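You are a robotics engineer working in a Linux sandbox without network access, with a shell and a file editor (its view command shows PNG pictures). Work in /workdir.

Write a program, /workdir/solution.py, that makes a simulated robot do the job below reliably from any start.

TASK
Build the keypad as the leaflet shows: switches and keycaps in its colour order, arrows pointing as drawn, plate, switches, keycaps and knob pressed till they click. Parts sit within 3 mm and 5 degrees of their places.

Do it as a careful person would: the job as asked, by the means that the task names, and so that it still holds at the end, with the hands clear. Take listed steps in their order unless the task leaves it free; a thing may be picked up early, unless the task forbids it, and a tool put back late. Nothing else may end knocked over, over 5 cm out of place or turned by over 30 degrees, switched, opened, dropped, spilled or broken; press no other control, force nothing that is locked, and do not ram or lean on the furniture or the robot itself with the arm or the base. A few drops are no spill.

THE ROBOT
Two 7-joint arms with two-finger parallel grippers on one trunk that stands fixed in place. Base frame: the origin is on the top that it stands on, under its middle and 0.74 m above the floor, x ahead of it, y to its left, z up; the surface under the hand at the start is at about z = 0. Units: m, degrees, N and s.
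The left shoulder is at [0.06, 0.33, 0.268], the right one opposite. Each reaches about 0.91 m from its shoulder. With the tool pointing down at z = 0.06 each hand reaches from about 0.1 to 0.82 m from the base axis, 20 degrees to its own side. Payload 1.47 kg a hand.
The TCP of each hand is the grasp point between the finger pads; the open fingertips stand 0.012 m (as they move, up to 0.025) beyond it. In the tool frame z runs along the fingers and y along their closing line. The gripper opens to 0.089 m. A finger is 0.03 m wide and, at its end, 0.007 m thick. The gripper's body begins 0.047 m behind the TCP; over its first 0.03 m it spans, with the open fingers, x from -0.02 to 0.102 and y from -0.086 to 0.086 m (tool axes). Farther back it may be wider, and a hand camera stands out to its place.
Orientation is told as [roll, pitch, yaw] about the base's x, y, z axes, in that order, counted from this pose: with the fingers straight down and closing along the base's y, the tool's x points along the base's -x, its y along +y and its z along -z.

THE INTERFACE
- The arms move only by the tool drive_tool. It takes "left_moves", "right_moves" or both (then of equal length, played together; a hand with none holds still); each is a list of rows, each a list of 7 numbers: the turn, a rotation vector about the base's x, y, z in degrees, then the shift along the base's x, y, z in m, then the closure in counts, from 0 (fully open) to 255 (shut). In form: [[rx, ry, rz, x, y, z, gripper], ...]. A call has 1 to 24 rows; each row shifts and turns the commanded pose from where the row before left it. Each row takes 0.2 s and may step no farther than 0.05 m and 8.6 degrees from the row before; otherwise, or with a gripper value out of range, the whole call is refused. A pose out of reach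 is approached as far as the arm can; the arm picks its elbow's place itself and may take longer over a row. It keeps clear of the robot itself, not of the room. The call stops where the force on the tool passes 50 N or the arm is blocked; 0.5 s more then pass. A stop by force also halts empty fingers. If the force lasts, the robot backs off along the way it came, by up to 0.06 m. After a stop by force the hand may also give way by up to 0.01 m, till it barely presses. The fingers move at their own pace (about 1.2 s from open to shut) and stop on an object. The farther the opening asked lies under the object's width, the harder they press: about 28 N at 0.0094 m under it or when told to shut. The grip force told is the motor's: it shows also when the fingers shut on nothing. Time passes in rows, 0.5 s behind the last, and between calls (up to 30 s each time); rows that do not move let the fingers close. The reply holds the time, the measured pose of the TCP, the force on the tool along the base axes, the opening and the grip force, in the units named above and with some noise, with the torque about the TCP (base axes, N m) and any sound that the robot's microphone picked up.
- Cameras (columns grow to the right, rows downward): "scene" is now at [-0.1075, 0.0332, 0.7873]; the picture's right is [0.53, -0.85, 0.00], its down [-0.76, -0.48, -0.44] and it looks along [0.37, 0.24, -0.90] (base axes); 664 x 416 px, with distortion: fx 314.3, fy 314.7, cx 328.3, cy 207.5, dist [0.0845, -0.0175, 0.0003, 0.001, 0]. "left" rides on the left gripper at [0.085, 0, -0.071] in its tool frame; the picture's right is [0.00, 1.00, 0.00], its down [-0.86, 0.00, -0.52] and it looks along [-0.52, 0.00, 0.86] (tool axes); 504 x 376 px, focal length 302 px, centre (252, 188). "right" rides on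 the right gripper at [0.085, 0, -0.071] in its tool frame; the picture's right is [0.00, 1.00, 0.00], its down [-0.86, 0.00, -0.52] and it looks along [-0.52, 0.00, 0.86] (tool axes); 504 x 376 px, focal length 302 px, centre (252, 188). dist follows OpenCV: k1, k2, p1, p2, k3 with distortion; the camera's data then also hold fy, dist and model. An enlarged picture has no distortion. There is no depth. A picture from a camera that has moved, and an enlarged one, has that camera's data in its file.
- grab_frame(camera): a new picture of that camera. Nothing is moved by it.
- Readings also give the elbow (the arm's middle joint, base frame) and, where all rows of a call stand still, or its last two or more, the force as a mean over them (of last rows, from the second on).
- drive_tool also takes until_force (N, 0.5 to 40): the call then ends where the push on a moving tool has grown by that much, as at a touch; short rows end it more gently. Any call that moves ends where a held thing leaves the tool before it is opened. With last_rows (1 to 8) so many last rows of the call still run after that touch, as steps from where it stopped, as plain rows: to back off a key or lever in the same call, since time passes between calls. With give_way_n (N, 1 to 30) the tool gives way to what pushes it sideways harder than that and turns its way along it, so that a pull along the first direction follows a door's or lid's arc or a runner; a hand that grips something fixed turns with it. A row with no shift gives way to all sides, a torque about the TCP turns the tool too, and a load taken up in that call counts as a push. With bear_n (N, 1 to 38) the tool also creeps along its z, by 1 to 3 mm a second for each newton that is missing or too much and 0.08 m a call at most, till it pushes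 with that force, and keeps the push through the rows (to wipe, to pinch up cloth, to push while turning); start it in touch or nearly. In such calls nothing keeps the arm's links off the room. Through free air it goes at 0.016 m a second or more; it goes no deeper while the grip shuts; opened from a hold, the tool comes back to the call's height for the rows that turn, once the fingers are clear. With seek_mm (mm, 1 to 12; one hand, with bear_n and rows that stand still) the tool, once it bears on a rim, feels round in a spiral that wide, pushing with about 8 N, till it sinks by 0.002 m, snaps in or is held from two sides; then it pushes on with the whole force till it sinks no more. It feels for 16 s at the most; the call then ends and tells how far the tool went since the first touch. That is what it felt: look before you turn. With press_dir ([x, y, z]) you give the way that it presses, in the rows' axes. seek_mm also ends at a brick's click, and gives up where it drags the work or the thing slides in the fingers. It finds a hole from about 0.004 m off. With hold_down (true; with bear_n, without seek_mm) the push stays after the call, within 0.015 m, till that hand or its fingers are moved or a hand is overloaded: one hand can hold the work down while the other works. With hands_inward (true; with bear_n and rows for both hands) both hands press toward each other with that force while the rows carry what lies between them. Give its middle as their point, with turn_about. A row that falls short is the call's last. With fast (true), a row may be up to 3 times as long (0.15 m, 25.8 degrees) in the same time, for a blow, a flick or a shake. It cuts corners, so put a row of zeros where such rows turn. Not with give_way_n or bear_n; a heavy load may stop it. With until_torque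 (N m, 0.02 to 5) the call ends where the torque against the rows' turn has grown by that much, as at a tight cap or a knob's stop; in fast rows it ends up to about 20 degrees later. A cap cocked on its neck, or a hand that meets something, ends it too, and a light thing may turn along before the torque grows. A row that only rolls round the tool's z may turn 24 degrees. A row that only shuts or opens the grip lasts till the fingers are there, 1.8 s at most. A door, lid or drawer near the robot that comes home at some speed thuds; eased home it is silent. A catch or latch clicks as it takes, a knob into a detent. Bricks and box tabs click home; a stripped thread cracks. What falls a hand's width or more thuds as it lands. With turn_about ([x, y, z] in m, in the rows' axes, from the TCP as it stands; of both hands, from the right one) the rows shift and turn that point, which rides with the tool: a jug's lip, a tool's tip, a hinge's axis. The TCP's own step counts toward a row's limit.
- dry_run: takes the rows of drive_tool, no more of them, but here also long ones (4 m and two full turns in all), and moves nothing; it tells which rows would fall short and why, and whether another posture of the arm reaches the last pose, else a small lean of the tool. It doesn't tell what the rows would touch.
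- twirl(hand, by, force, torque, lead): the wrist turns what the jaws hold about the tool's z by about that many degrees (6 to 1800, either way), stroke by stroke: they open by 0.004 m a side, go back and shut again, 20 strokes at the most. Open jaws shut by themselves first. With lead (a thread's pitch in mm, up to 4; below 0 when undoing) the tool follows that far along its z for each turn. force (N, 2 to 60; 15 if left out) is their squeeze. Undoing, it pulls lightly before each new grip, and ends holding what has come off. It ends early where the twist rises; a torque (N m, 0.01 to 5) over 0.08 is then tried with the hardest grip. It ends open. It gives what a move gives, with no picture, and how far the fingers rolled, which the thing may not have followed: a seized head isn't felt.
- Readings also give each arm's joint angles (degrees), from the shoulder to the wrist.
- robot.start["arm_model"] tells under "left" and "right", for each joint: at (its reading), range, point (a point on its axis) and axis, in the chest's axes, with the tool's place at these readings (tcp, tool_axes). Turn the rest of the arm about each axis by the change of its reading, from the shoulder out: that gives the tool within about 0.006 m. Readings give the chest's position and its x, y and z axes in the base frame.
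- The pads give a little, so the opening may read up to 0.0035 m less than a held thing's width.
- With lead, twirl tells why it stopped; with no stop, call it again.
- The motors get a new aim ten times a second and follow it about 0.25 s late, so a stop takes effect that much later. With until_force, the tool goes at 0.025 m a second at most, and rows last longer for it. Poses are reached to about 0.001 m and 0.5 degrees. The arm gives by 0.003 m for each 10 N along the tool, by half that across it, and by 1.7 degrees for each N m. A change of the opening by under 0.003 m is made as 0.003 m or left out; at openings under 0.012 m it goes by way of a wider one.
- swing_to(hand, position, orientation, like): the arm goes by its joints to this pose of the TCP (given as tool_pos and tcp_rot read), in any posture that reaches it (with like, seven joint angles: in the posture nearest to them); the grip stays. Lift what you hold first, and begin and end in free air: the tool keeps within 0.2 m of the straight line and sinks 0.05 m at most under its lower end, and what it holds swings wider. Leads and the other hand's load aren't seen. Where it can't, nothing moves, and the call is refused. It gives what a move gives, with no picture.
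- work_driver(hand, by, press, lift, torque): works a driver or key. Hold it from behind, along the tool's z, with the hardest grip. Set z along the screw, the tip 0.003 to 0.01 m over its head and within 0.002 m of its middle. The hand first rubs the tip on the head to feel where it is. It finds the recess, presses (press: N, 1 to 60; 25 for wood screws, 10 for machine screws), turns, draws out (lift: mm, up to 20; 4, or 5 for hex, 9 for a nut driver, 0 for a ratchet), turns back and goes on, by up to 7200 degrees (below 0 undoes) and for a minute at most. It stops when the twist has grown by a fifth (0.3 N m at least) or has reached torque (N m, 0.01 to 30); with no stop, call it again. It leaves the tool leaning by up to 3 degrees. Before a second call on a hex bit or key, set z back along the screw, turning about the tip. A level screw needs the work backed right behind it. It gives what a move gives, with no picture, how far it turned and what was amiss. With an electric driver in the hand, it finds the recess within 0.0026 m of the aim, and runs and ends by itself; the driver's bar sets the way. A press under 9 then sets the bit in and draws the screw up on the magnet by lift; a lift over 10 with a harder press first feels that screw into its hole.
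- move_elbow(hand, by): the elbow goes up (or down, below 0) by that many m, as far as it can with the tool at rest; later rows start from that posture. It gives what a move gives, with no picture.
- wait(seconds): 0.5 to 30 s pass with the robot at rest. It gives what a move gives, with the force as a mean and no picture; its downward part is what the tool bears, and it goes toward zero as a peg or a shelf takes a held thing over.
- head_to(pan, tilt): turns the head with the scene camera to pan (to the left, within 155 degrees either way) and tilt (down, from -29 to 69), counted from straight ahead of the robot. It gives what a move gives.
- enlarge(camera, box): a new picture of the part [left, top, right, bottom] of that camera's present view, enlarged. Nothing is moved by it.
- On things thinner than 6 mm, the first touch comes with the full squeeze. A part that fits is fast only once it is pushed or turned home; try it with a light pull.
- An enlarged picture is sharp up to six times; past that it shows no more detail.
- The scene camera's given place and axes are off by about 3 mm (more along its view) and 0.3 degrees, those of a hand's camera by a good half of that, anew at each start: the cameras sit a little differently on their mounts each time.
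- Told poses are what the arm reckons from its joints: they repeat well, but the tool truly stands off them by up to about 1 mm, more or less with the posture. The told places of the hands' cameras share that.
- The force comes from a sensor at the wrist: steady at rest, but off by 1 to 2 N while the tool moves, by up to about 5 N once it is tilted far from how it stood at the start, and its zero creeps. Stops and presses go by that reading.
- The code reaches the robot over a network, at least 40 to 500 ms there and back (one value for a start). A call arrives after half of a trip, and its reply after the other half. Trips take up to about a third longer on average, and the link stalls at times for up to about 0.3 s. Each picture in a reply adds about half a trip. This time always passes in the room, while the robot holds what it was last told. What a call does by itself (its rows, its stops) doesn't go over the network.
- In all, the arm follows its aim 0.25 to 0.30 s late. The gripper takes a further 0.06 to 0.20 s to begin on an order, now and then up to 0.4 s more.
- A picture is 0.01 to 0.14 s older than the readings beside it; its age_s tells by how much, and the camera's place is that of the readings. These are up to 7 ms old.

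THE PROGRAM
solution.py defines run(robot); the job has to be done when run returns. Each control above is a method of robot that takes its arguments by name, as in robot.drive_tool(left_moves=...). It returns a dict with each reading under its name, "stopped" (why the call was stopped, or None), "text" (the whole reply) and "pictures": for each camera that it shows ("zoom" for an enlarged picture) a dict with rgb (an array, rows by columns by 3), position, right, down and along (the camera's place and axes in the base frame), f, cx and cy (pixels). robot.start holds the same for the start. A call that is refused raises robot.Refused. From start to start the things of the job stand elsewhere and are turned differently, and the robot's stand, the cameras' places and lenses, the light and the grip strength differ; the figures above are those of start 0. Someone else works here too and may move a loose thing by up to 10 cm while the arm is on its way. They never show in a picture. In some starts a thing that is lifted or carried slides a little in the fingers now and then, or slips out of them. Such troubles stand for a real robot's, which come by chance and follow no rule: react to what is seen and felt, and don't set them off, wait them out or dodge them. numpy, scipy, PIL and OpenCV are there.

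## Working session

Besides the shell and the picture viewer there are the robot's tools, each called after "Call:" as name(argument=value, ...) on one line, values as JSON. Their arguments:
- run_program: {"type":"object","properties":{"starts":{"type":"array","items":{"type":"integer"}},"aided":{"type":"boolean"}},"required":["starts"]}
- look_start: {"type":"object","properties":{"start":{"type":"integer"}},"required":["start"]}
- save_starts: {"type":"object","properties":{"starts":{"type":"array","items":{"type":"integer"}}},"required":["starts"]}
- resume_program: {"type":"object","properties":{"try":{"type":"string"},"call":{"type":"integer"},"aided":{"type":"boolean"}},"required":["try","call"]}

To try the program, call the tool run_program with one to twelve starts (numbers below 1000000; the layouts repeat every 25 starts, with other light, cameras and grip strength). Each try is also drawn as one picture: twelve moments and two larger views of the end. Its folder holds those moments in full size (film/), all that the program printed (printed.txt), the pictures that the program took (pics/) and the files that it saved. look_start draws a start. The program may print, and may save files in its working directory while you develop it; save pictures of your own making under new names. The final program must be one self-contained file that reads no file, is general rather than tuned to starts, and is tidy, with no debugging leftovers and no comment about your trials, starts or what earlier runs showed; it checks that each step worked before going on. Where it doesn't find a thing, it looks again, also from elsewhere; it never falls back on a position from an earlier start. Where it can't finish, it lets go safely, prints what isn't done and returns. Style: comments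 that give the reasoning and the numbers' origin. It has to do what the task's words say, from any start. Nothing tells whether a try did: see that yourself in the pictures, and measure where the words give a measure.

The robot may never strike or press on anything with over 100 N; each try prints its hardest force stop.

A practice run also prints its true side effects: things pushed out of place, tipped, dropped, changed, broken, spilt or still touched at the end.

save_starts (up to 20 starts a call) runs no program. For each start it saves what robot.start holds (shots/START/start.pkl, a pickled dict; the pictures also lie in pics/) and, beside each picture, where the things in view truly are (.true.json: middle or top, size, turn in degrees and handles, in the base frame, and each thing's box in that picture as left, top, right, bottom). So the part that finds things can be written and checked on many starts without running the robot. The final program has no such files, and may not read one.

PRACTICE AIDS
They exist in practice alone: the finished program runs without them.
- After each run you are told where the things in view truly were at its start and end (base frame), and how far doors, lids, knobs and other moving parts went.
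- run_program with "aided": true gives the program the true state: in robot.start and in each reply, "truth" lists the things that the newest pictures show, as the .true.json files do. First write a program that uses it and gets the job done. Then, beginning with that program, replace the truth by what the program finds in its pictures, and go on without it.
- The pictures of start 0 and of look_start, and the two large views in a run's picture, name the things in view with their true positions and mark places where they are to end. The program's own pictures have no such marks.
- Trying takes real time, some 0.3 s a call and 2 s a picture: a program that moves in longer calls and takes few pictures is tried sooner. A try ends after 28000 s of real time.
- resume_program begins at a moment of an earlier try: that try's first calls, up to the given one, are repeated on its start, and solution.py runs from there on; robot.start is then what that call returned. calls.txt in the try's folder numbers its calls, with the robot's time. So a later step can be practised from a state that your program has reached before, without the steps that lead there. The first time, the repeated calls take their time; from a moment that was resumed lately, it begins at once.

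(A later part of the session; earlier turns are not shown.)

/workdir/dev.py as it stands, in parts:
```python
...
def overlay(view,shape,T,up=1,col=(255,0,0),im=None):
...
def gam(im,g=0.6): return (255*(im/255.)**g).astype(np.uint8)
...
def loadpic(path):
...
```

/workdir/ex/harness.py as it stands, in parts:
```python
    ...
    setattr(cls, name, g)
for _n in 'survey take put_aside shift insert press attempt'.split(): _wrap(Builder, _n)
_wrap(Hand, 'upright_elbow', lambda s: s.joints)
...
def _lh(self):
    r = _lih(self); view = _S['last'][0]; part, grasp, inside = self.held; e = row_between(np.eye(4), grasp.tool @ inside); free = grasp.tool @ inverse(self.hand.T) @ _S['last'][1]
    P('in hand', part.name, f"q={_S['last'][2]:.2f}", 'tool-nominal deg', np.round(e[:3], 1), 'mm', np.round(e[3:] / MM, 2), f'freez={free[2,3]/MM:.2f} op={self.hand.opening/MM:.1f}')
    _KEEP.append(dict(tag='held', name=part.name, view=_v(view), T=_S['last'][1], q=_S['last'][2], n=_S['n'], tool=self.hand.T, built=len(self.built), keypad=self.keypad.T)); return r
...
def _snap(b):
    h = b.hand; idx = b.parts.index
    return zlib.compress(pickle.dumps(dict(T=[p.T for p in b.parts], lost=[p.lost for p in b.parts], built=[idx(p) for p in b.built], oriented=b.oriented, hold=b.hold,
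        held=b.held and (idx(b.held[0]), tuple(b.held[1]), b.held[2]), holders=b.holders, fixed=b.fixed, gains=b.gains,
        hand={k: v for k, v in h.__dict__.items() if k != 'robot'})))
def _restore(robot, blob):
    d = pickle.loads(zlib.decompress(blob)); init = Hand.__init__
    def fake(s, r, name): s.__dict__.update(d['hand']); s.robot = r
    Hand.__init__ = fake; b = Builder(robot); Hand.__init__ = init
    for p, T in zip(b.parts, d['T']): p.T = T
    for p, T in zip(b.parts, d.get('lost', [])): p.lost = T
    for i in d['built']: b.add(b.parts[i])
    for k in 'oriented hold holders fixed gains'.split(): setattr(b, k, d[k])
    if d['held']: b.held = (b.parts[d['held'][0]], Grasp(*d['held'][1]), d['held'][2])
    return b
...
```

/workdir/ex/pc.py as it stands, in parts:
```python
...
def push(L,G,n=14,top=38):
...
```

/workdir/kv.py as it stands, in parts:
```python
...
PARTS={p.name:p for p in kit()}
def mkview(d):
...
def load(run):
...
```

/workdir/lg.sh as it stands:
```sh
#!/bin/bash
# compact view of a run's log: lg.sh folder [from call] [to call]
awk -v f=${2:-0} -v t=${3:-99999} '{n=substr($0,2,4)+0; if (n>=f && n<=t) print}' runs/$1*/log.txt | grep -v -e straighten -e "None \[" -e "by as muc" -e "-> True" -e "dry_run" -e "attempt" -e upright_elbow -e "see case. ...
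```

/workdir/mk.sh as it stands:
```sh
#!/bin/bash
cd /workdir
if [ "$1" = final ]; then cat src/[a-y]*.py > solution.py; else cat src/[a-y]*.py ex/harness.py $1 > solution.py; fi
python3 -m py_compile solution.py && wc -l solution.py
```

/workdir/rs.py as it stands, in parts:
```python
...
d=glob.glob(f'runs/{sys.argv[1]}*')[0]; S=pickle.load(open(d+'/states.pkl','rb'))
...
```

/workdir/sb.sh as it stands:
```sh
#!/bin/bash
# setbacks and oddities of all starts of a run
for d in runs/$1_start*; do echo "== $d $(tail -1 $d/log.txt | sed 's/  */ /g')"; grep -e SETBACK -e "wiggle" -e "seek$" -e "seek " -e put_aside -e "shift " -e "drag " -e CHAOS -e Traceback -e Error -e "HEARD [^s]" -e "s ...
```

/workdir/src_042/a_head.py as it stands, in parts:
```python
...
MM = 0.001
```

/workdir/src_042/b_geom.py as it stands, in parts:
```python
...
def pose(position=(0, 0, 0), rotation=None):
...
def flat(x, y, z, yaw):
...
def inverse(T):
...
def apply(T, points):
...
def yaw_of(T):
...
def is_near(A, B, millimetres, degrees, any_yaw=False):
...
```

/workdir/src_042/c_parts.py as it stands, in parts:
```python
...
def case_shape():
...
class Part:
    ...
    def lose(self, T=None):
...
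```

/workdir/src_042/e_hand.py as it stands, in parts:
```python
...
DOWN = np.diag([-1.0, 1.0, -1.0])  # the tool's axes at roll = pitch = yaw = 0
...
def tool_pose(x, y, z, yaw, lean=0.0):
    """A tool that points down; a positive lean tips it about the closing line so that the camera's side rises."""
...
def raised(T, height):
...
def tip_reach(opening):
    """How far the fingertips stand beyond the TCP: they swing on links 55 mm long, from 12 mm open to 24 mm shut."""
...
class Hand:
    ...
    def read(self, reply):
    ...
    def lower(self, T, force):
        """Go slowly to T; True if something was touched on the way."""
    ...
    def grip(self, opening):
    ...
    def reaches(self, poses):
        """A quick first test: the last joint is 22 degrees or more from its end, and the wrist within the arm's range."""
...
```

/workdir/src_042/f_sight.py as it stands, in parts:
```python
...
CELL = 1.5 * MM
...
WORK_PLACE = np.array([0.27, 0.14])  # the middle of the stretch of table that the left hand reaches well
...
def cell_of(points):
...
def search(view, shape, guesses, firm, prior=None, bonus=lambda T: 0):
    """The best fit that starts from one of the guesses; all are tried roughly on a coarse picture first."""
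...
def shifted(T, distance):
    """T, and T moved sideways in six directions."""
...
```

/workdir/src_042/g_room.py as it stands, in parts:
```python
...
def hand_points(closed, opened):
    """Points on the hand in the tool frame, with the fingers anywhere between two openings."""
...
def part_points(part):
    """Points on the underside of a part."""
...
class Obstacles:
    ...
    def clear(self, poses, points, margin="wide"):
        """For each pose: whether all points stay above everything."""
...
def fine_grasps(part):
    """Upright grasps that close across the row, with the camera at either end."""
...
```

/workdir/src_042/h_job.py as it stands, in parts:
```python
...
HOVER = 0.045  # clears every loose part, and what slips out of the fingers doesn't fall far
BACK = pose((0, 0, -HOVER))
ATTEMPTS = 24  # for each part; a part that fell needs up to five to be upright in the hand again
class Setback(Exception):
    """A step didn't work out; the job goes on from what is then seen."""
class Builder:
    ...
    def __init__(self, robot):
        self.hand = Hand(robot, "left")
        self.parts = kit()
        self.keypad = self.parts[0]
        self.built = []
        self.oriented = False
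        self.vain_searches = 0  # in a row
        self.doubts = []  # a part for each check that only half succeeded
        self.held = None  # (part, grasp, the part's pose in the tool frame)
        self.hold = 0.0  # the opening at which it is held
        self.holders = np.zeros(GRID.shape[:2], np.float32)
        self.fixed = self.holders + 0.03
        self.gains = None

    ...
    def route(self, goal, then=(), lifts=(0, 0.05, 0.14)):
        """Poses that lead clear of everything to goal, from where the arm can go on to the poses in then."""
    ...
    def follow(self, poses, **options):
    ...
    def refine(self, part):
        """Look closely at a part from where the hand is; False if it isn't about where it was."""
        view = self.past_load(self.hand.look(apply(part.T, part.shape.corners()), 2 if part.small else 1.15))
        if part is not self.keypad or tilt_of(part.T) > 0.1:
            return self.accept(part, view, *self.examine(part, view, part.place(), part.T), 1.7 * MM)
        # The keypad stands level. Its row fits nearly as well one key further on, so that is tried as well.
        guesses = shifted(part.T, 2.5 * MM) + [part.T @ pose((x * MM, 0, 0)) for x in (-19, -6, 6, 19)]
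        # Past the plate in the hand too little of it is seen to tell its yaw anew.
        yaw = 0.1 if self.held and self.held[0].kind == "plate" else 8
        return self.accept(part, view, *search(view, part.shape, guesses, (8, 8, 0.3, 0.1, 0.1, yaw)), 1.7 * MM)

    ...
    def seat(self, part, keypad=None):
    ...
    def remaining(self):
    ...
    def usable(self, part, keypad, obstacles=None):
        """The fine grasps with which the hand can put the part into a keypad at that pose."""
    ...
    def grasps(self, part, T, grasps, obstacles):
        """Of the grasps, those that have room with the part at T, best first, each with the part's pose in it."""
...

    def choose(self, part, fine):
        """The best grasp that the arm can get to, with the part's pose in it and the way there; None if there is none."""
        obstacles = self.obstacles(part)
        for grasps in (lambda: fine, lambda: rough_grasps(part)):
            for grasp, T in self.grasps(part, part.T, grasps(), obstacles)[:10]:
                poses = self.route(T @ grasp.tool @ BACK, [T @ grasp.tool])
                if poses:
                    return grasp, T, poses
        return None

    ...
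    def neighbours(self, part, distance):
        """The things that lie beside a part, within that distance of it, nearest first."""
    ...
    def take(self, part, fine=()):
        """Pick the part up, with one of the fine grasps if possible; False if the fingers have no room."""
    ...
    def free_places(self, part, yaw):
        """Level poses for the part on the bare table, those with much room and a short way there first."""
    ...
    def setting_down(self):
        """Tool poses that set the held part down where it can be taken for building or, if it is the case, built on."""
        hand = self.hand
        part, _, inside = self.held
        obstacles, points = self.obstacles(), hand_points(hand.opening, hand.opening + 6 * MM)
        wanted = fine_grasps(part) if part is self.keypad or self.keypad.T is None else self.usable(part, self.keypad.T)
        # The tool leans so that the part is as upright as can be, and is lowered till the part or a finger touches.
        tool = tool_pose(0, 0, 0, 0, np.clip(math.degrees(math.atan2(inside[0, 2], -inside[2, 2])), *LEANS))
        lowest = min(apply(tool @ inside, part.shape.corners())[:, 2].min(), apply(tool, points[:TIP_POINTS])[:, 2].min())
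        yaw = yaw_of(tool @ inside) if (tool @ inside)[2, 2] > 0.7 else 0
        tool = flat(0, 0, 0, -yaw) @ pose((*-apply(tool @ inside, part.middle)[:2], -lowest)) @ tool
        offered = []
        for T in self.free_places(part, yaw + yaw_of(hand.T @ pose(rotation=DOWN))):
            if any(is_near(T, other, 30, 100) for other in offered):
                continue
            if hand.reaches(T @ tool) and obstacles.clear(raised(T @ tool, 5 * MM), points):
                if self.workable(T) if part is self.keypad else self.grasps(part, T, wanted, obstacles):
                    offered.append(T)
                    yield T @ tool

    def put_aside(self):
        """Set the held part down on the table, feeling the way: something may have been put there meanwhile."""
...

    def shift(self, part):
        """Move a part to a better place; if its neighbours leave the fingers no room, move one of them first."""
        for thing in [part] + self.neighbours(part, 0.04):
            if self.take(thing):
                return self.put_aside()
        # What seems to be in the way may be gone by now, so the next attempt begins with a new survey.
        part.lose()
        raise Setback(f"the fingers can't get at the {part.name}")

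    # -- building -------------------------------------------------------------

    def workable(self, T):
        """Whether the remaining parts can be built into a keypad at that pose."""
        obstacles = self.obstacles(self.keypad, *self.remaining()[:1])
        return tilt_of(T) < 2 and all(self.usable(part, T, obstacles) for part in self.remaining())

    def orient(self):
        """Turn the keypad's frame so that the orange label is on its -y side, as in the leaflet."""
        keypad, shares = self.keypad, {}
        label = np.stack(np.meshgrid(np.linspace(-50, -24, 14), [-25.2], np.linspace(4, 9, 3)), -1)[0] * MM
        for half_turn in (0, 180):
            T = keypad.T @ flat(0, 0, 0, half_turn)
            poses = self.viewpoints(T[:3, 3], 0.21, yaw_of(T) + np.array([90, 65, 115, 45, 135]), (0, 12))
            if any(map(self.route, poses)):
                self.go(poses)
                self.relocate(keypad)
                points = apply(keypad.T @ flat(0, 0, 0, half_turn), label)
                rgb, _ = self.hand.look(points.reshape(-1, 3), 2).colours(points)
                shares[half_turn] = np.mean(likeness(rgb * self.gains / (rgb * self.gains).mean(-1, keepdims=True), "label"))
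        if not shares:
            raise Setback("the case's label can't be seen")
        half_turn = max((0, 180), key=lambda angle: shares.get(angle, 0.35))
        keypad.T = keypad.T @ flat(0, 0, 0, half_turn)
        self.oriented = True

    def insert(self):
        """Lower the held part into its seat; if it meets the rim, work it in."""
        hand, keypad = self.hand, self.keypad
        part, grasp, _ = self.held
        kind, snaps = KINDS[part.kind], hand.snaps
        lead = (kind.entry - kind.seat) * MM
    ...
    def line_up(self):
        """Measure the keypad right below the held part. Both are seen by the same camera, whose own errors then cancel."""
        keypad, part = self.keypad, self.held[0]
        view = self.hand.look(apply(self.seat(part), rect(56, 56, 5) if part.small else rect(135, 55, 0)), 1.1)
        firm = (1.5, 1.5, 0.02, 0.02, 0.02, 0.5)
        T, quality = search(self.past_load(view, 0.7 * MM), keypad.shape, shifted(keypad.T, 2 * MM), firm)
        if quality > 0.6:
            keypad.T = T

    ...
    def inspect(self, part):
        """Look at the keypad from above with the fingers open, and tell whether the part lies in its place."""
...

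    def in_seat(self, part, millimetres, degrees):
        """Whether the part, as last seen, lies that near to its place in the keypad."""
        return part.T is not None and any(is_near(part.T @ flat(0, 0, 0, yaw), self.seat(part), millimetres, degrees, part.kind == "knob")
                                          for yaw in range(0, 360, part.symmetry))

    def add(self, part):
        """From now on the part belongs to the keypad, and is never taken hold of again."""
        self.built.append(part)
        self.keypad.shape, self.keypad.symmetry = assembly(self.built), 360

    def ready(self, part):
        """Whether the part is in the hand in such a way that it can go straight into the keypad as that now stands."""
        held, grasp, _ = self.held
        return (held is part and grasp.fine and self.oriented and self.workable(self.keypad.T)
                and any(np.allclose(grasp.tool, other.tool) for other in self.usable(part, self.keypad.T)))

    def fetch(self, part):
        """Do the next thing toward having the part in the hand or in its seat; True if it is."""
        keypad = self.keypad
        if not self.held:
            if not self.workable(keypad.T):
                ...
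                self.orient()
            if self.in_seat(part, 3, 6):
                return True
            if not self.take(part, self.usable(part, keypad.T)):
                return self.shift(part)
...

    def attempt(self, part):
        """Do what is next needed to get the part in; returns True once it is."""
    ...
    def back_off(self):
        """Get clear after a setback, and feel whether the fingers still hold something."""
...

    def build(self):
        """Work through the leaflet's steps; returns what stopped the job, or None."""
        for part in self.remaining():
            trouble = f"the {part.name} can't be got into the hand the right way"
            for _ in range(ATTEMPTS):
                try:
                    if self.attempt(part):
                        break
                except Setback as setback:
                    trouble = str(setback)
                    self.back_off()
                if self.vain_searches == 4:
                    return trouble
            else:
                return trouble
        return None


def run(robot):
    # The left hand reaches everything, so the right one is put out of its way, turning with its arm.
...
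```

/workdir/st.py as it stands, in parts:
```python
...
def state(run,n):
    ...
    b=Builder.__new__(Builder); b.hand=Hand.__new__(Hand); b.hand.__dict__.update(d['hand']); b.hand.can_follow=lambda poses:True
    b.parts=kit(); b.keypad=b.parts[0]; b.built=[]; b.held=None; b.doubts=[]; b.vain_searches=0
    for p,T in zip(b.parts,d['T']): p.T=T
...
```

```bash
cd /workdir && for d in runs/03[4678]_start* runs/043*; do echo "$(basename $d) $(grep -A8 'in hand board' $d/log.txt | grep -m1 'keypad moved' | sed 's/.*keypad moved//') | $(grep -m1 'seated.*board' $d/log.txt | sed 's/.*seated//') | $(grep -m1 'in hand board' $d/log.txt | sed 's/.*in hand board//; s/tool-nominal//')"; done; ls runs/043_start29/pics | sort -n | tr '\n' ' ' | sed 's/[0-9]*_[a-z]*.json//g'
```

```text
034_start0  [ 0.18 -0.08] -0.03 |  True board (0.8,0.3,-0.0 y-0.2 t0.0) q=0.90 |  q=0.83  deg [-0.6  0.1 -0.3] mm [-0.61  0.14  0.  ] freez=0.04 op=8.8
034_start1  [-0.2  0.2] -0.03 |  True board (0.4,-0.2,-0.0 y-0.3 t0.1) q=0.83 |  q=0.81  deg [ 0.3  0.2 -0.3] mm [-2.76  0.27  0.  ] freez=1.02 op=8.8
034_start2  [-0.33 -0.53] 0.02 |  True board (-0.1,0.5,-0.0 y0.1 t0.1) q=0.81 |  q=0.78  deg [ 0.7 -0.7  0.1] mm [2.31 0.2  2.22] freez=2.22 op=8.8
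034_start3  [0.45 0.2 ] 0.0 |  True board (-1.0,0.4,-0.0 y0.0 t0.0) q=0.92 |  q=0.86  deg [-0.   0.  -0.4] mm [0.18 0.38 0.  ] freez=-0.13 op=8.8
036_start0  [-0.08 -0.2 ] -0.02 |  True board (1.1,-0.5,0.0 y-0.1 t0.0) q=0.90 |  q=0.73  deg [ 0.1 -0.2 -0.3] mm [ 2.62 -0.36  2.55] freez=2.55 op=9.2
036_start3  [0.44 0.1 ] 0.02 |  True board (-1.0,0.3,0.0 y-0.1 t0.0) q=0.92 |  q=0.83  deg [-0.   0.2 -0.7] mm [0.19 0.43 0.  ] freez=-0.42 op=8.8
036_start4  [1.25 0.04] -0.04 |  True board (-0.5,-0.3,0.0 y-0.1 t0.0) q=0.91 |  q=0.88  deg [-0.5  0.2 -0.6] mm [0.32 0.42 0.  ] freez=-0.34 op=8.8
036_start5  [-0.03  0.12] -0.11 |  True board (0.8,0.4,-0.0 y0.2 t0.0) q=0.85 |  q=0.77  deg [ 1.4 -1.  -0.4] mm [1.64 0.77 0.  ] freez=0.28 op=8.8
036_start6  [-1.8   0.24] 0.06 |  True board (-1.0,0.1,0.0 y-0.1 t0.0) q=0.88 |  q=0.82  deg [1.2 0.5 0.5] mm [ 0.17 -0.38  0.22] freez=0.06 op=5.6
036_start7  [ 0.17 -0.1 ] 0.01 |  True board (0.2,0.1,-0.0 y0.0 t0.0) q=0.92 |  q=0.86  deg [ 0.9  2.9 -1.2] mm [-1.29  0.98  2.41] freez=2.41 op=8.8
037_start10  [ 0.04 -0.26] 0.02 |  True board (0.0,0.4,-0.0 y-0.1 t0.1) q=0.89 |  q=0.87  deg [-1.1 -0.2  0. ] mm [ 0.16  0.06 -0.59] freez=-0.70 op=6.1
037_start11  [-0.29  0.23] -0.04 |  True board (0.4,0.5,0.0 y-0.1 t0.0) q=0.92 |  q=0.88  deg [-0.4 -0.2 -0. ] mm [ 0.02 -0.32 -0.3 ] freez=-0.47 op=5.7
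037_start25  [-0.48  0.22] -0.02 |  True board (0.3,0.1,-0.0 y-0.5 t0.1) q=0.90 |  q=0.77  deg [-1.   0.3  0.1] mm [-0.59 -0.2  -1.93] freez=-2.82 op=9.0
037_start28  [1.91 0.07] 0.2 |  True board (-0.6,-0.1,-0.0 y0.1 t0.0) q=0.90 |  q=0.81  deg [ 0.8  0.2 -1. ] mm [0.1  0.79 0.28] freez=0.22 op=8.7
037_start8  [-0.13  0.23] -0.03 |  True board (0.5,0.1,-0.0 y-0.2 t0.1) q=0.90 |  q=0.84  deg [ 0.5  0.  -0.5] mm [-0.38  0.32 -0.57] freez=-1.09 op=8.9
037_start9  [0.1  0.11] -0.01 |  True board (0.0,-0.4,0.0 y-0.0 t0.0) q=0.93 |  q=0.87  deg [ 0.5 -1.7 -1. ] mm [ 0.72  0.75 -0.03] freez=-0.49 op=9.0
038_start26  [-1.72 -0.02] 0.02 |  True board (-0.4,-0.4,-0.0 y-0.0 t0.0) q=0.92 |  q=0.89  deg [-0.7 -0.2 -0.7] mm [-0.55  0.35 -0.22] freez=0.34 op=8.9
038_start27  [0.03 0.44] -0.06 |  True board (0.6,0.5,-0.0 y0.0 t0.0) q=0.88 |  q=0.87  deg [0.1 0.  0.2] mm [-0.09 -0.27 -0.16] freez=-0.28 op=8.7
038_start30  [0.04 0.24] 0.0 |  True board (0.4,-0.5,-0.0 y-0.1 t0.1) q=0.85 |  q=0.80  deg [-0.3  0.2 -0.2] mm [ 0.12  0.15 -0.34] freez=-0.64 op=5.6
038_start33  [-0.42 -0.16] -0.01 |  True board (0.3,-0.4,-0.0 y-0.0 t0.1) q=0.90 |  q=0.81  deg [0.5 0.2 0.1] mm [-0.55  0.01  0.54] freez=0.01 op=8.9
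043_start29  [-1.98  0.26] -0.03 |  True board (-2.0,0.6,0.0 y-0.2 t0.0) q=0.78 |  q=0.82  deg [-0.5  0.4  0.3] mm [-0.75 -0.31 -0.54] freez=0.03 op=8.8
043_start30  [ 0.27 -0.24] 0.08 |  True board (0.8,0.1,-0.0 y0.0 t0.0) q=0.87 |  q=0.82  deg [-0.3  0.2 -0.9] mm [ 0.18  0.6  -1.3 ] freez=-1.21 op=8.8
043_start32  [-1.8  -0.06] -0.02 |  True board (-2.0,0.5,0.0 y-0.3 t0.0) q=0.78 |  q=0.82  deg [-0.2  0.1 -2.3] mm [0.18 1.82 0.05] freez=-0.16 op=8.8
 000_left.png  000_right.png  000_scene.png  010_zoom.png  011_left.png  017_zoom.png  018_left.png  023_zoom.png  024_left.png  025_zoom.png  027_zoom.png  030_zoom.png  031_zoom.png  033_zoom.png  034_zoom.png  039_zoom.png  040_zoom.png  042_zoom.png  043_zoom.png  044_zoom.png  050_zoom.png  055_zoom.png  056_zoom.png  061_zoom.png  062_zoom.png  067_zoom.png  083_left.png  089_left.png  094_left.png  095_zoom.png  100_zoom.png  109_zoom.png  110_zoom.png  113_zoom.png  121_zoom.png  122_zoom.png  126_zoom.png  142_left.png  148_left.png  152_left.png  156_zoom.png  160_zoom.png  164_zoom.png  169_zoom.png  170_zoom.png  174_zoom.png  181_zoom.png  184_zoom.png  186_zoom.png  189_zoom.png  191_zoom.png  193_zoom.png  195_zoom.png  197_zoom.png  200_zoom.png  202_zoom.png  204_zoom.png  206_zoom.png  208_zoom.png  211_zoom.png  213_zoom.png  215_zoom.png  217_zoom.png  219_zoom.png  221_zoom.png  224_zoom.png  226_zoom.png  228_zoom.png  230_zoom.png  232_zoom.png 
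```

```bash
cd /workdir && grep -n "see case\|keypad moved\|seated" runs/043_start29/log.txt | head -12 | cut -c1-150; grep -n "see case\|keypad moved\|seated" runs/043_start32/log.txt | head -9| cut -c1-150; cat > t30.py <<'EOF'
from kv import *
K=load('043_start29'); ims=[]
for k in K:
    if 88<=k['n']<=100 and k['tag'] in('see','seated'):
        v=mkview(k['view']); print(k['n'],k['name'],v.rgb.shape)
        im=gam(overlay(v,PARTS[k['name']].shape,k['T'],1),0.6); ims.append(cv2.resize(im,(800,597)))
p=loadpic('runs/043_start29/pics/113_zoom.png'); ims.append(cv2.resize(gam(p['rgb']),(800,597)))
cv2.imwrite('v.png',np.vstack([np.hstack(ims[:2]),np.hstack(ims[2:4])])[...,::-1])
EOF
python3 t30.py
```

```text
7:[  25     42]     see case (310.1,210.3,0.6 y51.4 t0.4) q=0.91 OK (310.0,210.2,0.0 y51.4 t0.0)
18:[  44     80]     see case (310.3,210.3,0.8 y51.2 t0.2) q=0.85 OK (309.9,210.6,0.0 y51.2 t0.0)
19:[  49     86]     see case (311.2,210.3,0.8 y51.2 t0.2) q=0.82 OK (311.4,209.8,0.0 y51.2 t0.0)
40:[  89    152]     see case (310.8,211.2,0.0 y51.3 t0.0) q=0.98 OK (310.9,211.2,0.0 y51.3 t0.0)
43:[  92    154]     keypad moved [-1.98  0.26] -0.03
48:[  99    162]   see case (310.8,211.3,0.0 y51.2 t0.0) q=0.97 OK (310.9,211.3,0.0 y51.2 t0.0)
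49:[ 100    162]   seated True board (-2.0,0.6,0.0 y-0.2 t0.0) q=0.78
77:[ 142    222]       see case (311.4,210.6,0.1 y51.4 t0.2) q=0.70 OK (311.5,210.6,0.0 y51.4 t0.0)
6:[  21     26]     see case (309.1,43.9,11.2 y83.0 t2.3) q=0.58 NO 
19:[  41     76]     see case (291.5,225.7,-0.6 y94.7 t0.4) q=0.96 OK (291.6,225.8,0.0 y94.7 t0.0)
22:[  46     81]     see case (290.4,224.8,0.4 y94.6 t0.1) q=0.92 OK (290.1,224.8,0.0 y94.6 t0.0)
23:[  52     89]     see case (291.1,224.4,1.2 y94.5 t0.1) q=0.82 OK (291.8,224.4,0.0 y94.5 t0.0)
31:[  66    110]     see case (290.6,224.1,0.0 y-85.5 t0.0) q=0.99 OK (290.6,224.1,0.0 y-85.5 t0.0)
34:[  69    112]     keypad moved [-1.8  -0.06] -0.02
39:[  76    120]   see case (290.6,224.0,0.1 y-85.5 t0.0) q=0.97 OK (290.6,224.0,0.0 y-85.5 t0.0)
40:[  77    120]   seated True board (-2.0,0.5,0.0 y-0.3 t0.0) q=0.78
65:[ 119    184]     see case (290.9,224.5,-0.0 y-85.5 t0.0) q=0.80 OK (290.9,224.5,0.0 y-85.5 t0.0)
89 case (376, 504, 3)
99 case (376, 504, 3)
100 board (376, 504, 3)
```

View /workdir/v.png

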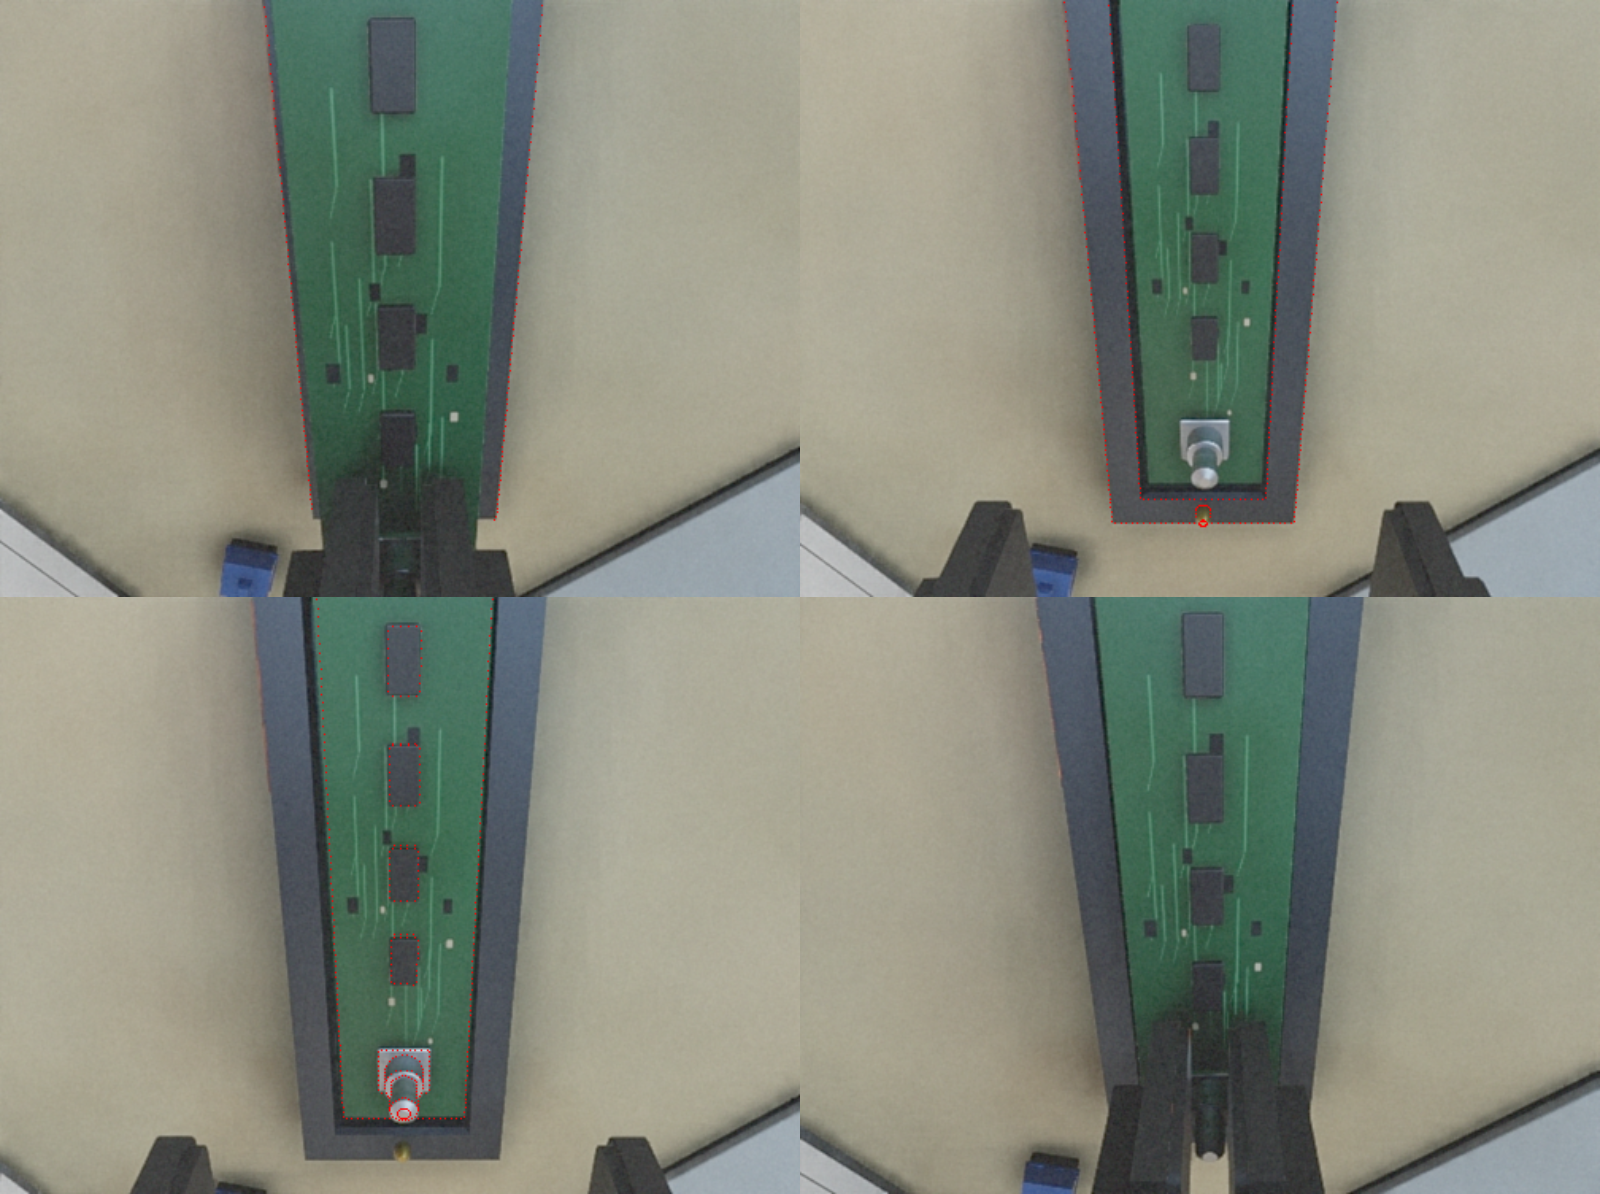

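```bash
cd /workdir && python3 - <<'EOF'
p='src/h_job.py'; s=open(p).read()
def between(a,b,new):
    global s
    i=s.index(a); j=s.index(b,i); s=s[:i]+new+s[j:]
def rep(a,b):
    global s
    assert s.count(a)==1,(a,s.count(a)); s=s.replace(a,b)
rep("*search(view, part.shape, guesses, (8, 8, 0.3, 0.1, 0.1, yaw)), 1.7 * MM)","*search(view, part.shape, guesses, (8, 8, 0.3, 0.1, 0.1, yaw), part.T), 1.7 * MM)")
rep("keypad.shape, shifted(keypad.T, 2 * MM), firm)","keypad.shape, shifted(keypad.T, 2 * MM), firm, keypad.T)")
rep('''    def choose(self, part, fine):
        """The best grasp that the arm can get to, with the part's pose in it and the way there; None if there is none."""
        obstacles = self.obstacles(part)
''','''    def choose(self, part, fine, *ignored):
        """The best grasp that the arm can get to, with the part's pose in it and the way there; None if there is none."""
        obstacles = self.obstacles(part, *ignored)
''')
between("    def shift(self, part):","    # -- building ---",'''    def shift(self, part):
        """Move a part to a better place; if a neighbour leaves the fingers no room, move that first."""
        if self.take(part):
            return self.put_aside()
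        near = self.neighbours(part, 0.04)
        blocker = next((other for count, other in enumerate(near, 1) if self.choose(part, (), *near[:count])), None)
        if blocker and self.take(blocker):
            return self.put_aside()
        try:
            self.nudge(part)
        finally:
            # Even if nothing was pushed, a new survey is worth while: what seemed to be in the way may be gone.
            part.lose()

    def nudge(self, part):
        """Push a part that can't be gripped, like a plate that leans on the case, 3 cm toward the open table."""
        hand, obstacles = self.hand, self.obstacles(part)
        corners, points, pushes = apply(part.T, part.shape.corners()), hand_points(0, 0), []
        room = np.sqrt(CELL * ndimage.distance_transform_edt(obstacles.heights < corners[:, 2].min() + 2 * MM))
        for angle, aside, yaw in product(range(0, 360, 30 if part.small else 90), (0, -0.15, 0.15), (90, 270, 0, 180)):
            frame = flat(0, 0, 0, yaw_of(part.T) + angle)
            x, y, z = apply(inverse(frame), corners).T
            back = x < x.min() + 3 * MM
            # The shut fingertips, 30 by 16 mm, come down 4 mm behind the part, about level with the middle of that side.
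            start = frame @ tool_pose(x.min() - (0.012 if yaw % 180 else 0.019), y[back].mean() + aside * np.ptp(y),
                                      max(z[back].mean() - MM, 1.5 * MM) + tip_reach(0), yaw)
            way = 0.034 * frame[:3, 0]
            stroke = np.array([pose(share * way) @ start for share in (0, 0.5, 1)])
            if hand.reaches(stroke).all() and obstacles.clear(stroke, points, "narrow").all():
                merit = room[cell_of(corners + way)].mean() - np.linalg.norm(WORK_PLACE - (part.T[:3, 3] + way)[:2])
                pushes.append((merit, stroke))
        hand.grip(0)
        for _, stroke in sorted(pushes, key=lambda push: -push[0])[:12]:
            poses = self.route(raised(stroke[0], HOVER), stroke)
            if poses:
                self.follow(poses, step=0.04)
                if not hand.lower(stroke[0], 3):
                    hand.lower(stroke[-1], 6)
                return self.follow([hand.T @ BACK])
        raise Setback(f"the fingers can't get at the {part.name}")

''')
rep('''        wanted = fine_grasps(part) if part is self.keypad or self.keypad.T is None else self.usable(part, self.keypad.T)
''','''        usable = part is not self.keypad and self.keypad.T is not None and self.usable(part, self.keypad.T)
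''')
rep('''        offered = []
        for T in self.free_places(part, yaw + yaw_of(hand.T @ pose(rotation=DOWN))):
            if any(is_near(T, other, 30, 100) for other in offered):
                continue
            if hand.reaches(T @ tool) and obstacles.clear(raised(T @ tool, 5 * MM), points):
                if self.workable(T) if part is self.keypad else self.grasps(part, T, wanted, obstacles):
                    offered.append(T)
                    yield T @ tool
''','''        wanted, offered = usable or fine_grasps(part), []
        for choosy in (True, False):
            for T in self.free_places(part, yaw + yaw_of(hand.T @ pose(rotation=DOWN))):
                if any(is_near(T, other, 30, 100) for other in offered):
                    continue
                if hand.reaches(T @ tool) and obstacles.clear(raised(T @ tool, 5 * MM), points):
                    if not choosy or (self.workable(T) if part is self.keypad else self.grasps(part, T, wanted, obstacles)):
                        offered.append(T)
                        yield T @ tool
''')
rep('''    def in_seat(self, part, millimetres, degrees):
        """Whether the part, as last seen, lies that near to its place in the keypad."""
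        return part.T is not None and any(is_near(part.T @ flat(0, 0, 0, yaw), self.seat(part), millimetres, degrees, part.kind == "knob")
                                          for yaw in range(0, 360, part.symmetry))
''','''    def in_seat(self, part):
        """Whether the part, as last seen, lies in its place or needs only a push to get there."""
        limits = (1.9, 2) if part.kind == "board" else (3, 6)
        return any(is_near(part.T @ flat(0, 0, 0, yaw), self.seat(part), *limits, part.kind == "knob")
                   for yaw in range(0, 360, part.symmetry))
''')
rep('''        """From now on the part belongs to the keypad, and is never taken hold of again."""
''','''        """From now on the part belongs to the keypad."""
''')
rep('''    def ready(self, part):''','''    def check_board(self):
        """Nothing holds the board before the plate is on, so a plate that fell or didn't go in may have knocked it out."""
        board, self.shaken = self.built[0], False
        if not self.inspect(board):
            board.lose(self.seat(board))
            self.built, self.keypad.shape = [], case_shape()
            raise Setback("the board has left its place")

    def ready(self, part):''')
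rep('''        return (held is part and grasp.fine and self.oriented and self.workable(self.keypad.T)
''','''        return (held is part and grasp.fine and self.oriented and not self.shaken and self.workable(self.keypad.T)
''')
rep('''            if self.in_seat(part, 3, 6):
                return True
''','''            if self.in_seat(part):
                return True
            if self.shaken:
                if self.obstacles(part).heights[cell_of(apply(part.T, part_points(part)))].max() > 0.01:
                    return self.shift(part)
                self.check_board()
''')
between("    def build(self):","def run(robot):",'''    def build(self):
        """Work through the leaflet's steps; returns what stopped the job, or None."""
        attempts, trouble = [], None
        while self.remaining():
            part = self.remaining()[0]
            attempts.append(part)
            if attempts.count(part) > ATTEMPTS or self.vain_searches == 4:
                return trouble or f"the {part.name} can't be got into the hand the right way"
            try:
                if self.attempt(part):
                    trouble = None
            except Setback as setback:
                trouble = str(setback)
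                self.back_off()
        return None


''')
rep('''        self.vain_searches = 0  # in a row
''','''        self.shaken = False  # the plate has come down on the board, or near it, without going in
        self.vain_searches = 0  # in a row
''')
open(p,'w').write(s)
EOF
grep -n "shaken" src/h_job.py
```

```text
28:        self.shaken = False  # the plate has come down on the board, or near it, without going in
645:        board, self.shaken = self.built[0], False
654:        return (held is part and grasp.fine and self.oriented and not self.shaken and self.workable(self.keypad.T)
667:            if self.shaken:
```

```bash
cd /workdir && python3 - <<'EOF'
p='src/h_job.py'; s=open(p).read()
def between(a,b,new):
    global s
    i=s.index(a); j=s.index(b,i); s=s[:i]+new+s[j:]
def rep(a,b):
    global s
    assert s.count(a)==1,(a,s.count(a)); s=s.replace(a,b)
rep('''                if self.obstacles(part).heights[cell_of(apply(part.T, part_points(part)))].max() > 0.01:
''','''                if part in self.neighbours(keypad, 0.006):
''')
rep('''        self.built.append(part)
''','''        self.built.append(part)
        self.shaken = False
''')
rep("  # the plate has come down on the board, or near it, without going in","  # something went wrong with the plate since the board was last seen in its place")
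between("    def build(self):","def run(robot):",'''    def build(self):
        """Work through the leaflet's steps; returns what stopped the job, or None."""
        for part in self.remaining():
            trouble = f"the {part.name} can't be got into the hand the right way"
            for _ in range(ATTEMPTS):
                # The board may have to be put back before the plate can go on.
                due = part if part in self.built else self.remaining()[0]
                try:
                    if self.attempt(due) and due is part:
                        break
                except Setback as setback:
                    trouble, self.shaken = str(setback), due.kind == "plate" and len(self.built) == 1
                    self.back_off()
                if self.vain_searches == 4:
                    return trouble
            else:
                return trouble
        return None


''')
open(p,'w').write(s)
p='ex/harness.py'; s=open(p).read()
rep("'survey take put_aside shift insert press attempt'","'survey take put_aside shift nudge check_board insert press attempt'")
rep("oriented=b.oriented,","oriented=b.oriented, shaken=b.shaken,")
rep("    if d['held']: b.held","    b.shaken = d.get('shaken', len(b.built) == 1)\n    if d['held']: b.held")
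open(p,'w').write(s)
p='st.py'; s=open(p).read()
s=s.replace("b.doubts=[];","b.doubts=[]; b.shaken=False;")
open(p,'w').write(s)
EOF
sed -i 's/-e "drag "/-e "nudge " -e check_board/' sb.sh; python3 rs.py 043_start29; python3 rs.py 043_start30; python3 rs.py 043_start29 113 1
```

```text
[4, 63, 100, 114, 155, 157, 159, 161, 163, 165, 167, 169, 171, 173, 175, 177, 179, 181, 183, 185, 187, 189, 191, 193, 195, 197]
[4, 65, 107, 120, 167, 197, 225, 253, 281, 309, 337, 365, 393, 418, 420, 422, 424, 426, 428, 430, 432, 434, 436, 438, 440, 442]Traceback (most recent call last):
  File "/workdir/rs.py", line 9, in <module>
    b = _restore(robot, base64.b64decode({base64.b64encode(S[n])!r}))
                                                           ~^^^
KeyError: 113
```

```bash
cd /workdir; python3 rs.py 043_start29 114 1
```

```text
1978 solution.py
043_start29 114
```

Call:
resume_program(try="043_start29", call=114)

```text
start 29: the program ran to its end; ended at 733 s after 337 calls; force stops 0; side effects: none; picture: runs/044_start29/film.png
truly, at the start (base frame, m): keypad case middle [0.311, 0.211, 0.01], turned 51.0 degrees; keypad board middle [0.151, -0.026, 0.015], turned -162.0 degrees; switch plate middle [0.286, 0.036, 0.017], turned -96.0 degrees; red key switch middle [0.103, 0.238, 0.008], turned 94.0 degrees; blue key switch middle [0.406, 0.254, 0.008], turned 127.0 degrees; brown key switch middle [0.198, 0.266, 0.008], turned -129.0 degrees; green keycap middle [0.303, 0.511, 0.006], turned 175.0 degrees; orange keycap middle [0.408, 0.488, 0.006], turned 25.0 degrees; purple keycap middle [0.301, 0.38, 0.012], turned 91.0 degrees; teal keycap middle [0.366, 0.328, 0.012], turned -63.0 degrees; volume knob middle [0.199, 0.186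, 0.008], turned 11.0 degrees; plate holder middle [0.286, 0.036, 0.007], turned -96.0 degrees; leaflet middle [0.543, 0.234, 0.133], turned -92.0 degrees; scrap tray middle [0.31, -0.14, 0.013], turned -90.0 degrees; phone case pack middle [0.748, 0.016, 0.248], turned -90.0 degrees; switch holder middle [0.27, 0.387, 0.003], turned -90.0 degrees
truly, at the end (base frame, m): keypad case middle [0.291, 0.249, 0.01], turned 52.0 degrees; keypad board middle [0.291, 0.249, 0.022], turned 52.0 degrees; switch plate middle [0.291, 0.249, 0.019], turned 52.0 degrees; red key switch middle [0.103, 0.238, 0.008], turned 94.0 degrees; blue key switch middle [0.407, 0.254, 0.008], turned 128.0 degrees; brown key switch middle [0.198, 0.266, 0.008], turned -129.0 degrees; green keycap middle [0.303, 0.511, 0.006], turned 175.0 degrees; orange keycap middle [0.408, 0.488, 0.006], turned 25.0 degrees; purple keycap middle [0.301, 0.38, 0.012], turned 91.0 degrees; teal keycap middle [0.366, 0.328, 0.012], turned -63.0 degrees; volume knob middle [0.199, 0.186, 0.008], turned 11.0 degrees; switch holder middle [0.27, 0.387, 0.003], turned -90.0 degrees; leaflet middle [0.543, 0.234, 0.133], turned -92.0 degrees; plate holder middle [0.286, 0.033, 0.007], turned -97.0 degrees; clear dome middle [0.345, -0.453, 0.026], turned -90.0 degrees; camera parts holder middle [0.28, -0.495, 0.003], turned -90.0 degrees
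None
```

```bash
cd /workdir && ./lg.sh 044_start29 | grep -v DRY | cut -c1-140 | head -100; tail -1 runs/044_start29/log.txt
```

```text
114 survey [1]
130 see plate (335.7,178.6,10.1 y51.1 t22.4) q=0.98 OK
130 shift plate
130 take plate
134 see plate (336.6,178.9,9.7 y51.1 t22.6) q=0.99 OK
134 grasp None world
134 -> False 
134 nudge plate
140 -> False 
140 survey [1]
157 see plate (350.3,172.2,3.5 y46.7 t3.3) q=0.92 OK
157 shift plate
157 take plate
161 see plate (350.9,172.3,3.1 y46.6 t3.0) q=0.93 OK
162 see blue switch (405.3,253.1,0.1 y36.7 t0.4) q=0.91 OK
162 grasp None world
162 -> False 
163 take case
167 see case (311.3,210.5,0.4 y51.4 t0.1) q=0.81 OK
168 exam blue switch at (405.4,253.2,7.5 y36.7 t0.0) -> (404.3,241.9,-4.1 y60.0 t0.0) q=0.00
168 see blue switch (404.3,241.9,-4.1 y60.0 t0.0) q=0.00 NO 
168 grasp None world
168 -> False 
168 nudge plate
175 -> False 
178 survey [1]
194 see plate (350.6,172.0,3.8 y46.7 t3.4) q=0.92 OK
194 shift plate
194 take plate
198 see plate (351.1,172.6,3.5 y46.7 t3.0) q=0.93 OK
199 see blue switch (405.7,253.3,0.5 y37.6 t0.3) q=0.89 OK
199 grasp None world
199 -> False 
200 take case
204 see case (311.1,210.8,0.3 y51.4 t0.1) q=0.81 OK
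205 exam blue switch at (406.1,253.5,7.5 y37.6 t0.0) -> (405.2,241.8,-4.2 y60.0 t0.0) q=0.00
205 see blue switch (405.2,241.8,-4.2 y60.0 t0.0) q=0.00 NO 
205 grasp None world
205 -> False 
205 nudge plate
211 -> False 
214 survey [1]
230 see plate (350.3,172.1,3.7 y46.7 t3.3) q=0.92 OK
230 shift plate
230 take plate
234 see plate (351.1,172.6,3.5 y46.7 t3.0) q=0.93 OK
235 see blue switch (406.1,253.1,0.5 y37.5 t0.3) q=0.90 OK
235 grasp None world
235 -> False 
236 take case
240 see case (311.4,210.7,0.3 y51.4 t0.1) q=0.82 OK
241 exam blue switch at (406.6,253.3,7.5 y37.5 t0.0) -> (405.6,241.6,-4.2 y60.0 t0.0) q=0.00
241 see blue switch (405.6,241.6,-4.2 y60.0 t0.0) q=0.00 NO 
241 grasp None world
241 -> False 
241 nudge plate
247 -> False 
247 survey [1]
263 see plate (350.2,171.8,3.7 y46.7 t3.4) q=0.92 OK
263 shift plate
263 take plate
267 see plate (351.2,172.7,3.6 y46.7 t3.0) q=0.92 OK
268 see blue switch (406.1,253.4,0.5 y37.7 t0.3) q=0.90 OK
268 grasp None world
268 -> False 
269 take case
273 see case (311.2,210.6,0.1 y51.4 t0.0) q=0.81 OK
273 grasp None world
273 -> False 
273 nudge plate
279 -> False 
282 survey [1]
298 see plate (350.1,172.0,3.5 y46.7 t3.4) q=0.92 OK
298 shift plate
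298 take plate
302 see plate (351.4,172.5,3.5 y46.7 t3.0) q=0.92 OK
303 see blue switch (406.7,253.5,0.4 y37.4 t0.3) q=0.89 OK
303 grasp None world
303 -> False 
304 take case
308 see case (310.7,209.9,0.2 y51.5 t0.0) q=0.75 OK
308 grasp None world
308 -> False 
308 nudge plate
314 -> False 
317 survey [1]
334 see plate (329.6,150.1,4.1 y46.4 t3.9) q=0.92 OK
334 shift plate
334 take plate
338 see plate (330.4,150.3,3.7 y46.4 t3.3) q=0.90 OK
338 grasp None world
338 -> False 
339 take case
343 see case (310.8,211.4,0.3 y51.3 t0.0) q=0.84 OK
345 grasp G(fine=False askew=0 c=9.4 (51.0,0.0,24.7 y0.0 t180.0)) world (342.7,251.3,24.7 y0.0 t180.0)
347 gripped 50.0
348 put_aside
349 in hand case q=0.80 deg [-1.5 -1.2 0.1] mm [-0.97 -0.22 -0.92] freez=-0.27 op=50.0
354 -> False 
354 check_board
[ 451    733] END real 756 pics 71
```

```bash
cd /workdir && sed -n '/^\[ 134/,/^\[ 140/p;/^\[ 168/,/^\[ 175/p;/^\[ 205/,/^\[ 211/p' runs/044_start29/log.txt | cut -c1-200; ./lg.sh 044_start29 354 | grep -v DRY | cut -c1-140 | head -60; python3 kv.py 044_start29 see 134 161 167 198 338 343
```

```text
[ 134    217]       see plate (336.6,178.9,9.7 y51.1 t22.6) q=0.99 OK (336.4,178.9,10.0 y51.1 t22.6)
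[ 134    217]       grasp None world  j [39.7, -23.0, -9.7, 160.1, -5.5, 43.3, -145.5]
[ 134    217]       -> False 
[ 134    217]     nudge plate
[ 140    232]   -> False 
[ 168    272]       exam blue switch at (405.4,253.2,7.5 y36.7 t0.0) -> (404.3,241.9,-4.1 y60.0 t0.0) q=0.00
[ 168    272]       see blue switch (404.3,241.9,-4.1 y60.0 t0.0) q=0.00 NO 
[ 168    272]       grasp None world  j [25.9, -31.3, 1.4, 167.9, 1.2, 43.4, -153.8]
[ 168    272]       -> False 
[ 168    272]     nudge plate
[ 174    291]       stopped: stopped in row 18 (left hand): the force on the tool changed by as muc [0.3977, 0.2332, 0.0274] [0.0, -0.1, 0.0]
[ 175    292]   -> False 
[ 205    331]       exam blue switch at (406.1,253.5,7.5 y37.6 t0.0) -> (405.2,241.8,-4.2 y60.0 t0.0) q=0.00
[ 205    331]       see blue switch (405.2,241.8,-4.2 y60.0 t0.0) q=0.00 NO 
[ 205    331]       grasp None world  j [92.3, -71.1, -67.4, 162.1, -63.1, 78.7, -104.5]
[ 205    331]       -> False 
[ 205    331]     nudge plate
[ 210    348]       stopped: stopped in row 19 (left hand): the force on the tool changed by as muc [0.3996, 0.2333, 0.0277] [0.2, -0.1, 0.8]
[ 211    350]   -> False 
354 -> False 
354 check_board
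358 see case (292.2,250.5,0.2 y51.3 t0.0) q=0.89 OK
359 seated True board (-1.6,-0.1,0.0 y0.6 t0.0) q=0.76
359 take plate [12]
363 see plate (330.0,150.4,3.9 y46.4 t3.5) q=0.99 OK
365 grasp G(fine=True askew=0 c=3.5 (20.0,0.0,23.9 y0.0 t180.0)) world (343.8,166.3,27.0 y121.3 t176.5)
367 gripped 50.0
368 insert
371 see case (291.0,248.4,0.0 y51.3 t0.0) q=0.00 NO 
371 SETBACK the case has moved
373 gripped 50.0
373 put_aside
374 in hand plate q=0.96 deg [ 0.3 -0.1 0.2] mm [-0.67 -0.03 -1.23] freez=-0.75 op=50.0
383 survey [1]
400 orient
404 see case (291.5,249.6,0.5 y51.2 t0.0) q=0.81 OK
409 see case (292.5,249.1,0.2 y51.2 t0.0) q=0.84 OK
410 -> None (292.6,249.0,-0.0 y51.2 t0.0)
410 check_board
415 seated True board (-0.0,-0.1,0.0 y-0.0 t0.1) q=0.82
415 take plate [12]
419 see plate (128.5,86.0,0.4 y66.0 t0.3) q=0.95 OK
421 grasp G(fine=True askew=0 c=2.1 (0.0,0.0,23.9 y0.0 t180.0)) world (128.6,86.3,23.9 y0.0 t180.0)
423 gripped 50.0
424 insert
427 see case (291.4,248.9,0.0 y51.3 t0.0) q=0.68 OK
428 in hand plate q=0.94 deg [-0.2 0.1 -0.2] mm [0.38 0.03 0.92] freez=0.62 op=50.0
429 psf (-0.7,0.6,23.1 y-0.0 t0.2) [-0.1 0. -0.6]
430 keypad moved [1.24 0.19] 0.06
432 psf (0.3,-0.7,6.3 y0.0 t0.3) [ 0.1 -0.1 0.5]
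432 wiggle 0.400
433 psf (0.6,-1.1,5.5 y-0.1 t0.3) [-3.3 -1.7 8.1]
433 seek
434  it sank and bears again, or is held from [0.2904, 0.2491, 0.04] [-0.3, -2.0, 1.0]
434 psf (-1.4,0.6,1.0 y0.5 t0.6) [-0.3 -2. 1. ]
434 psf (-0.1,-0.2,1.0 y0.5 t0.6) [-0.3 -2. 1. ]
435 press plate
444 HEARD snap [-3.7, -0.3, 16.3]
450 seated True plate (0.0,0.0,0.0 y-0.0 t0.0) q=0.94
451 END real 756 pics 71
```

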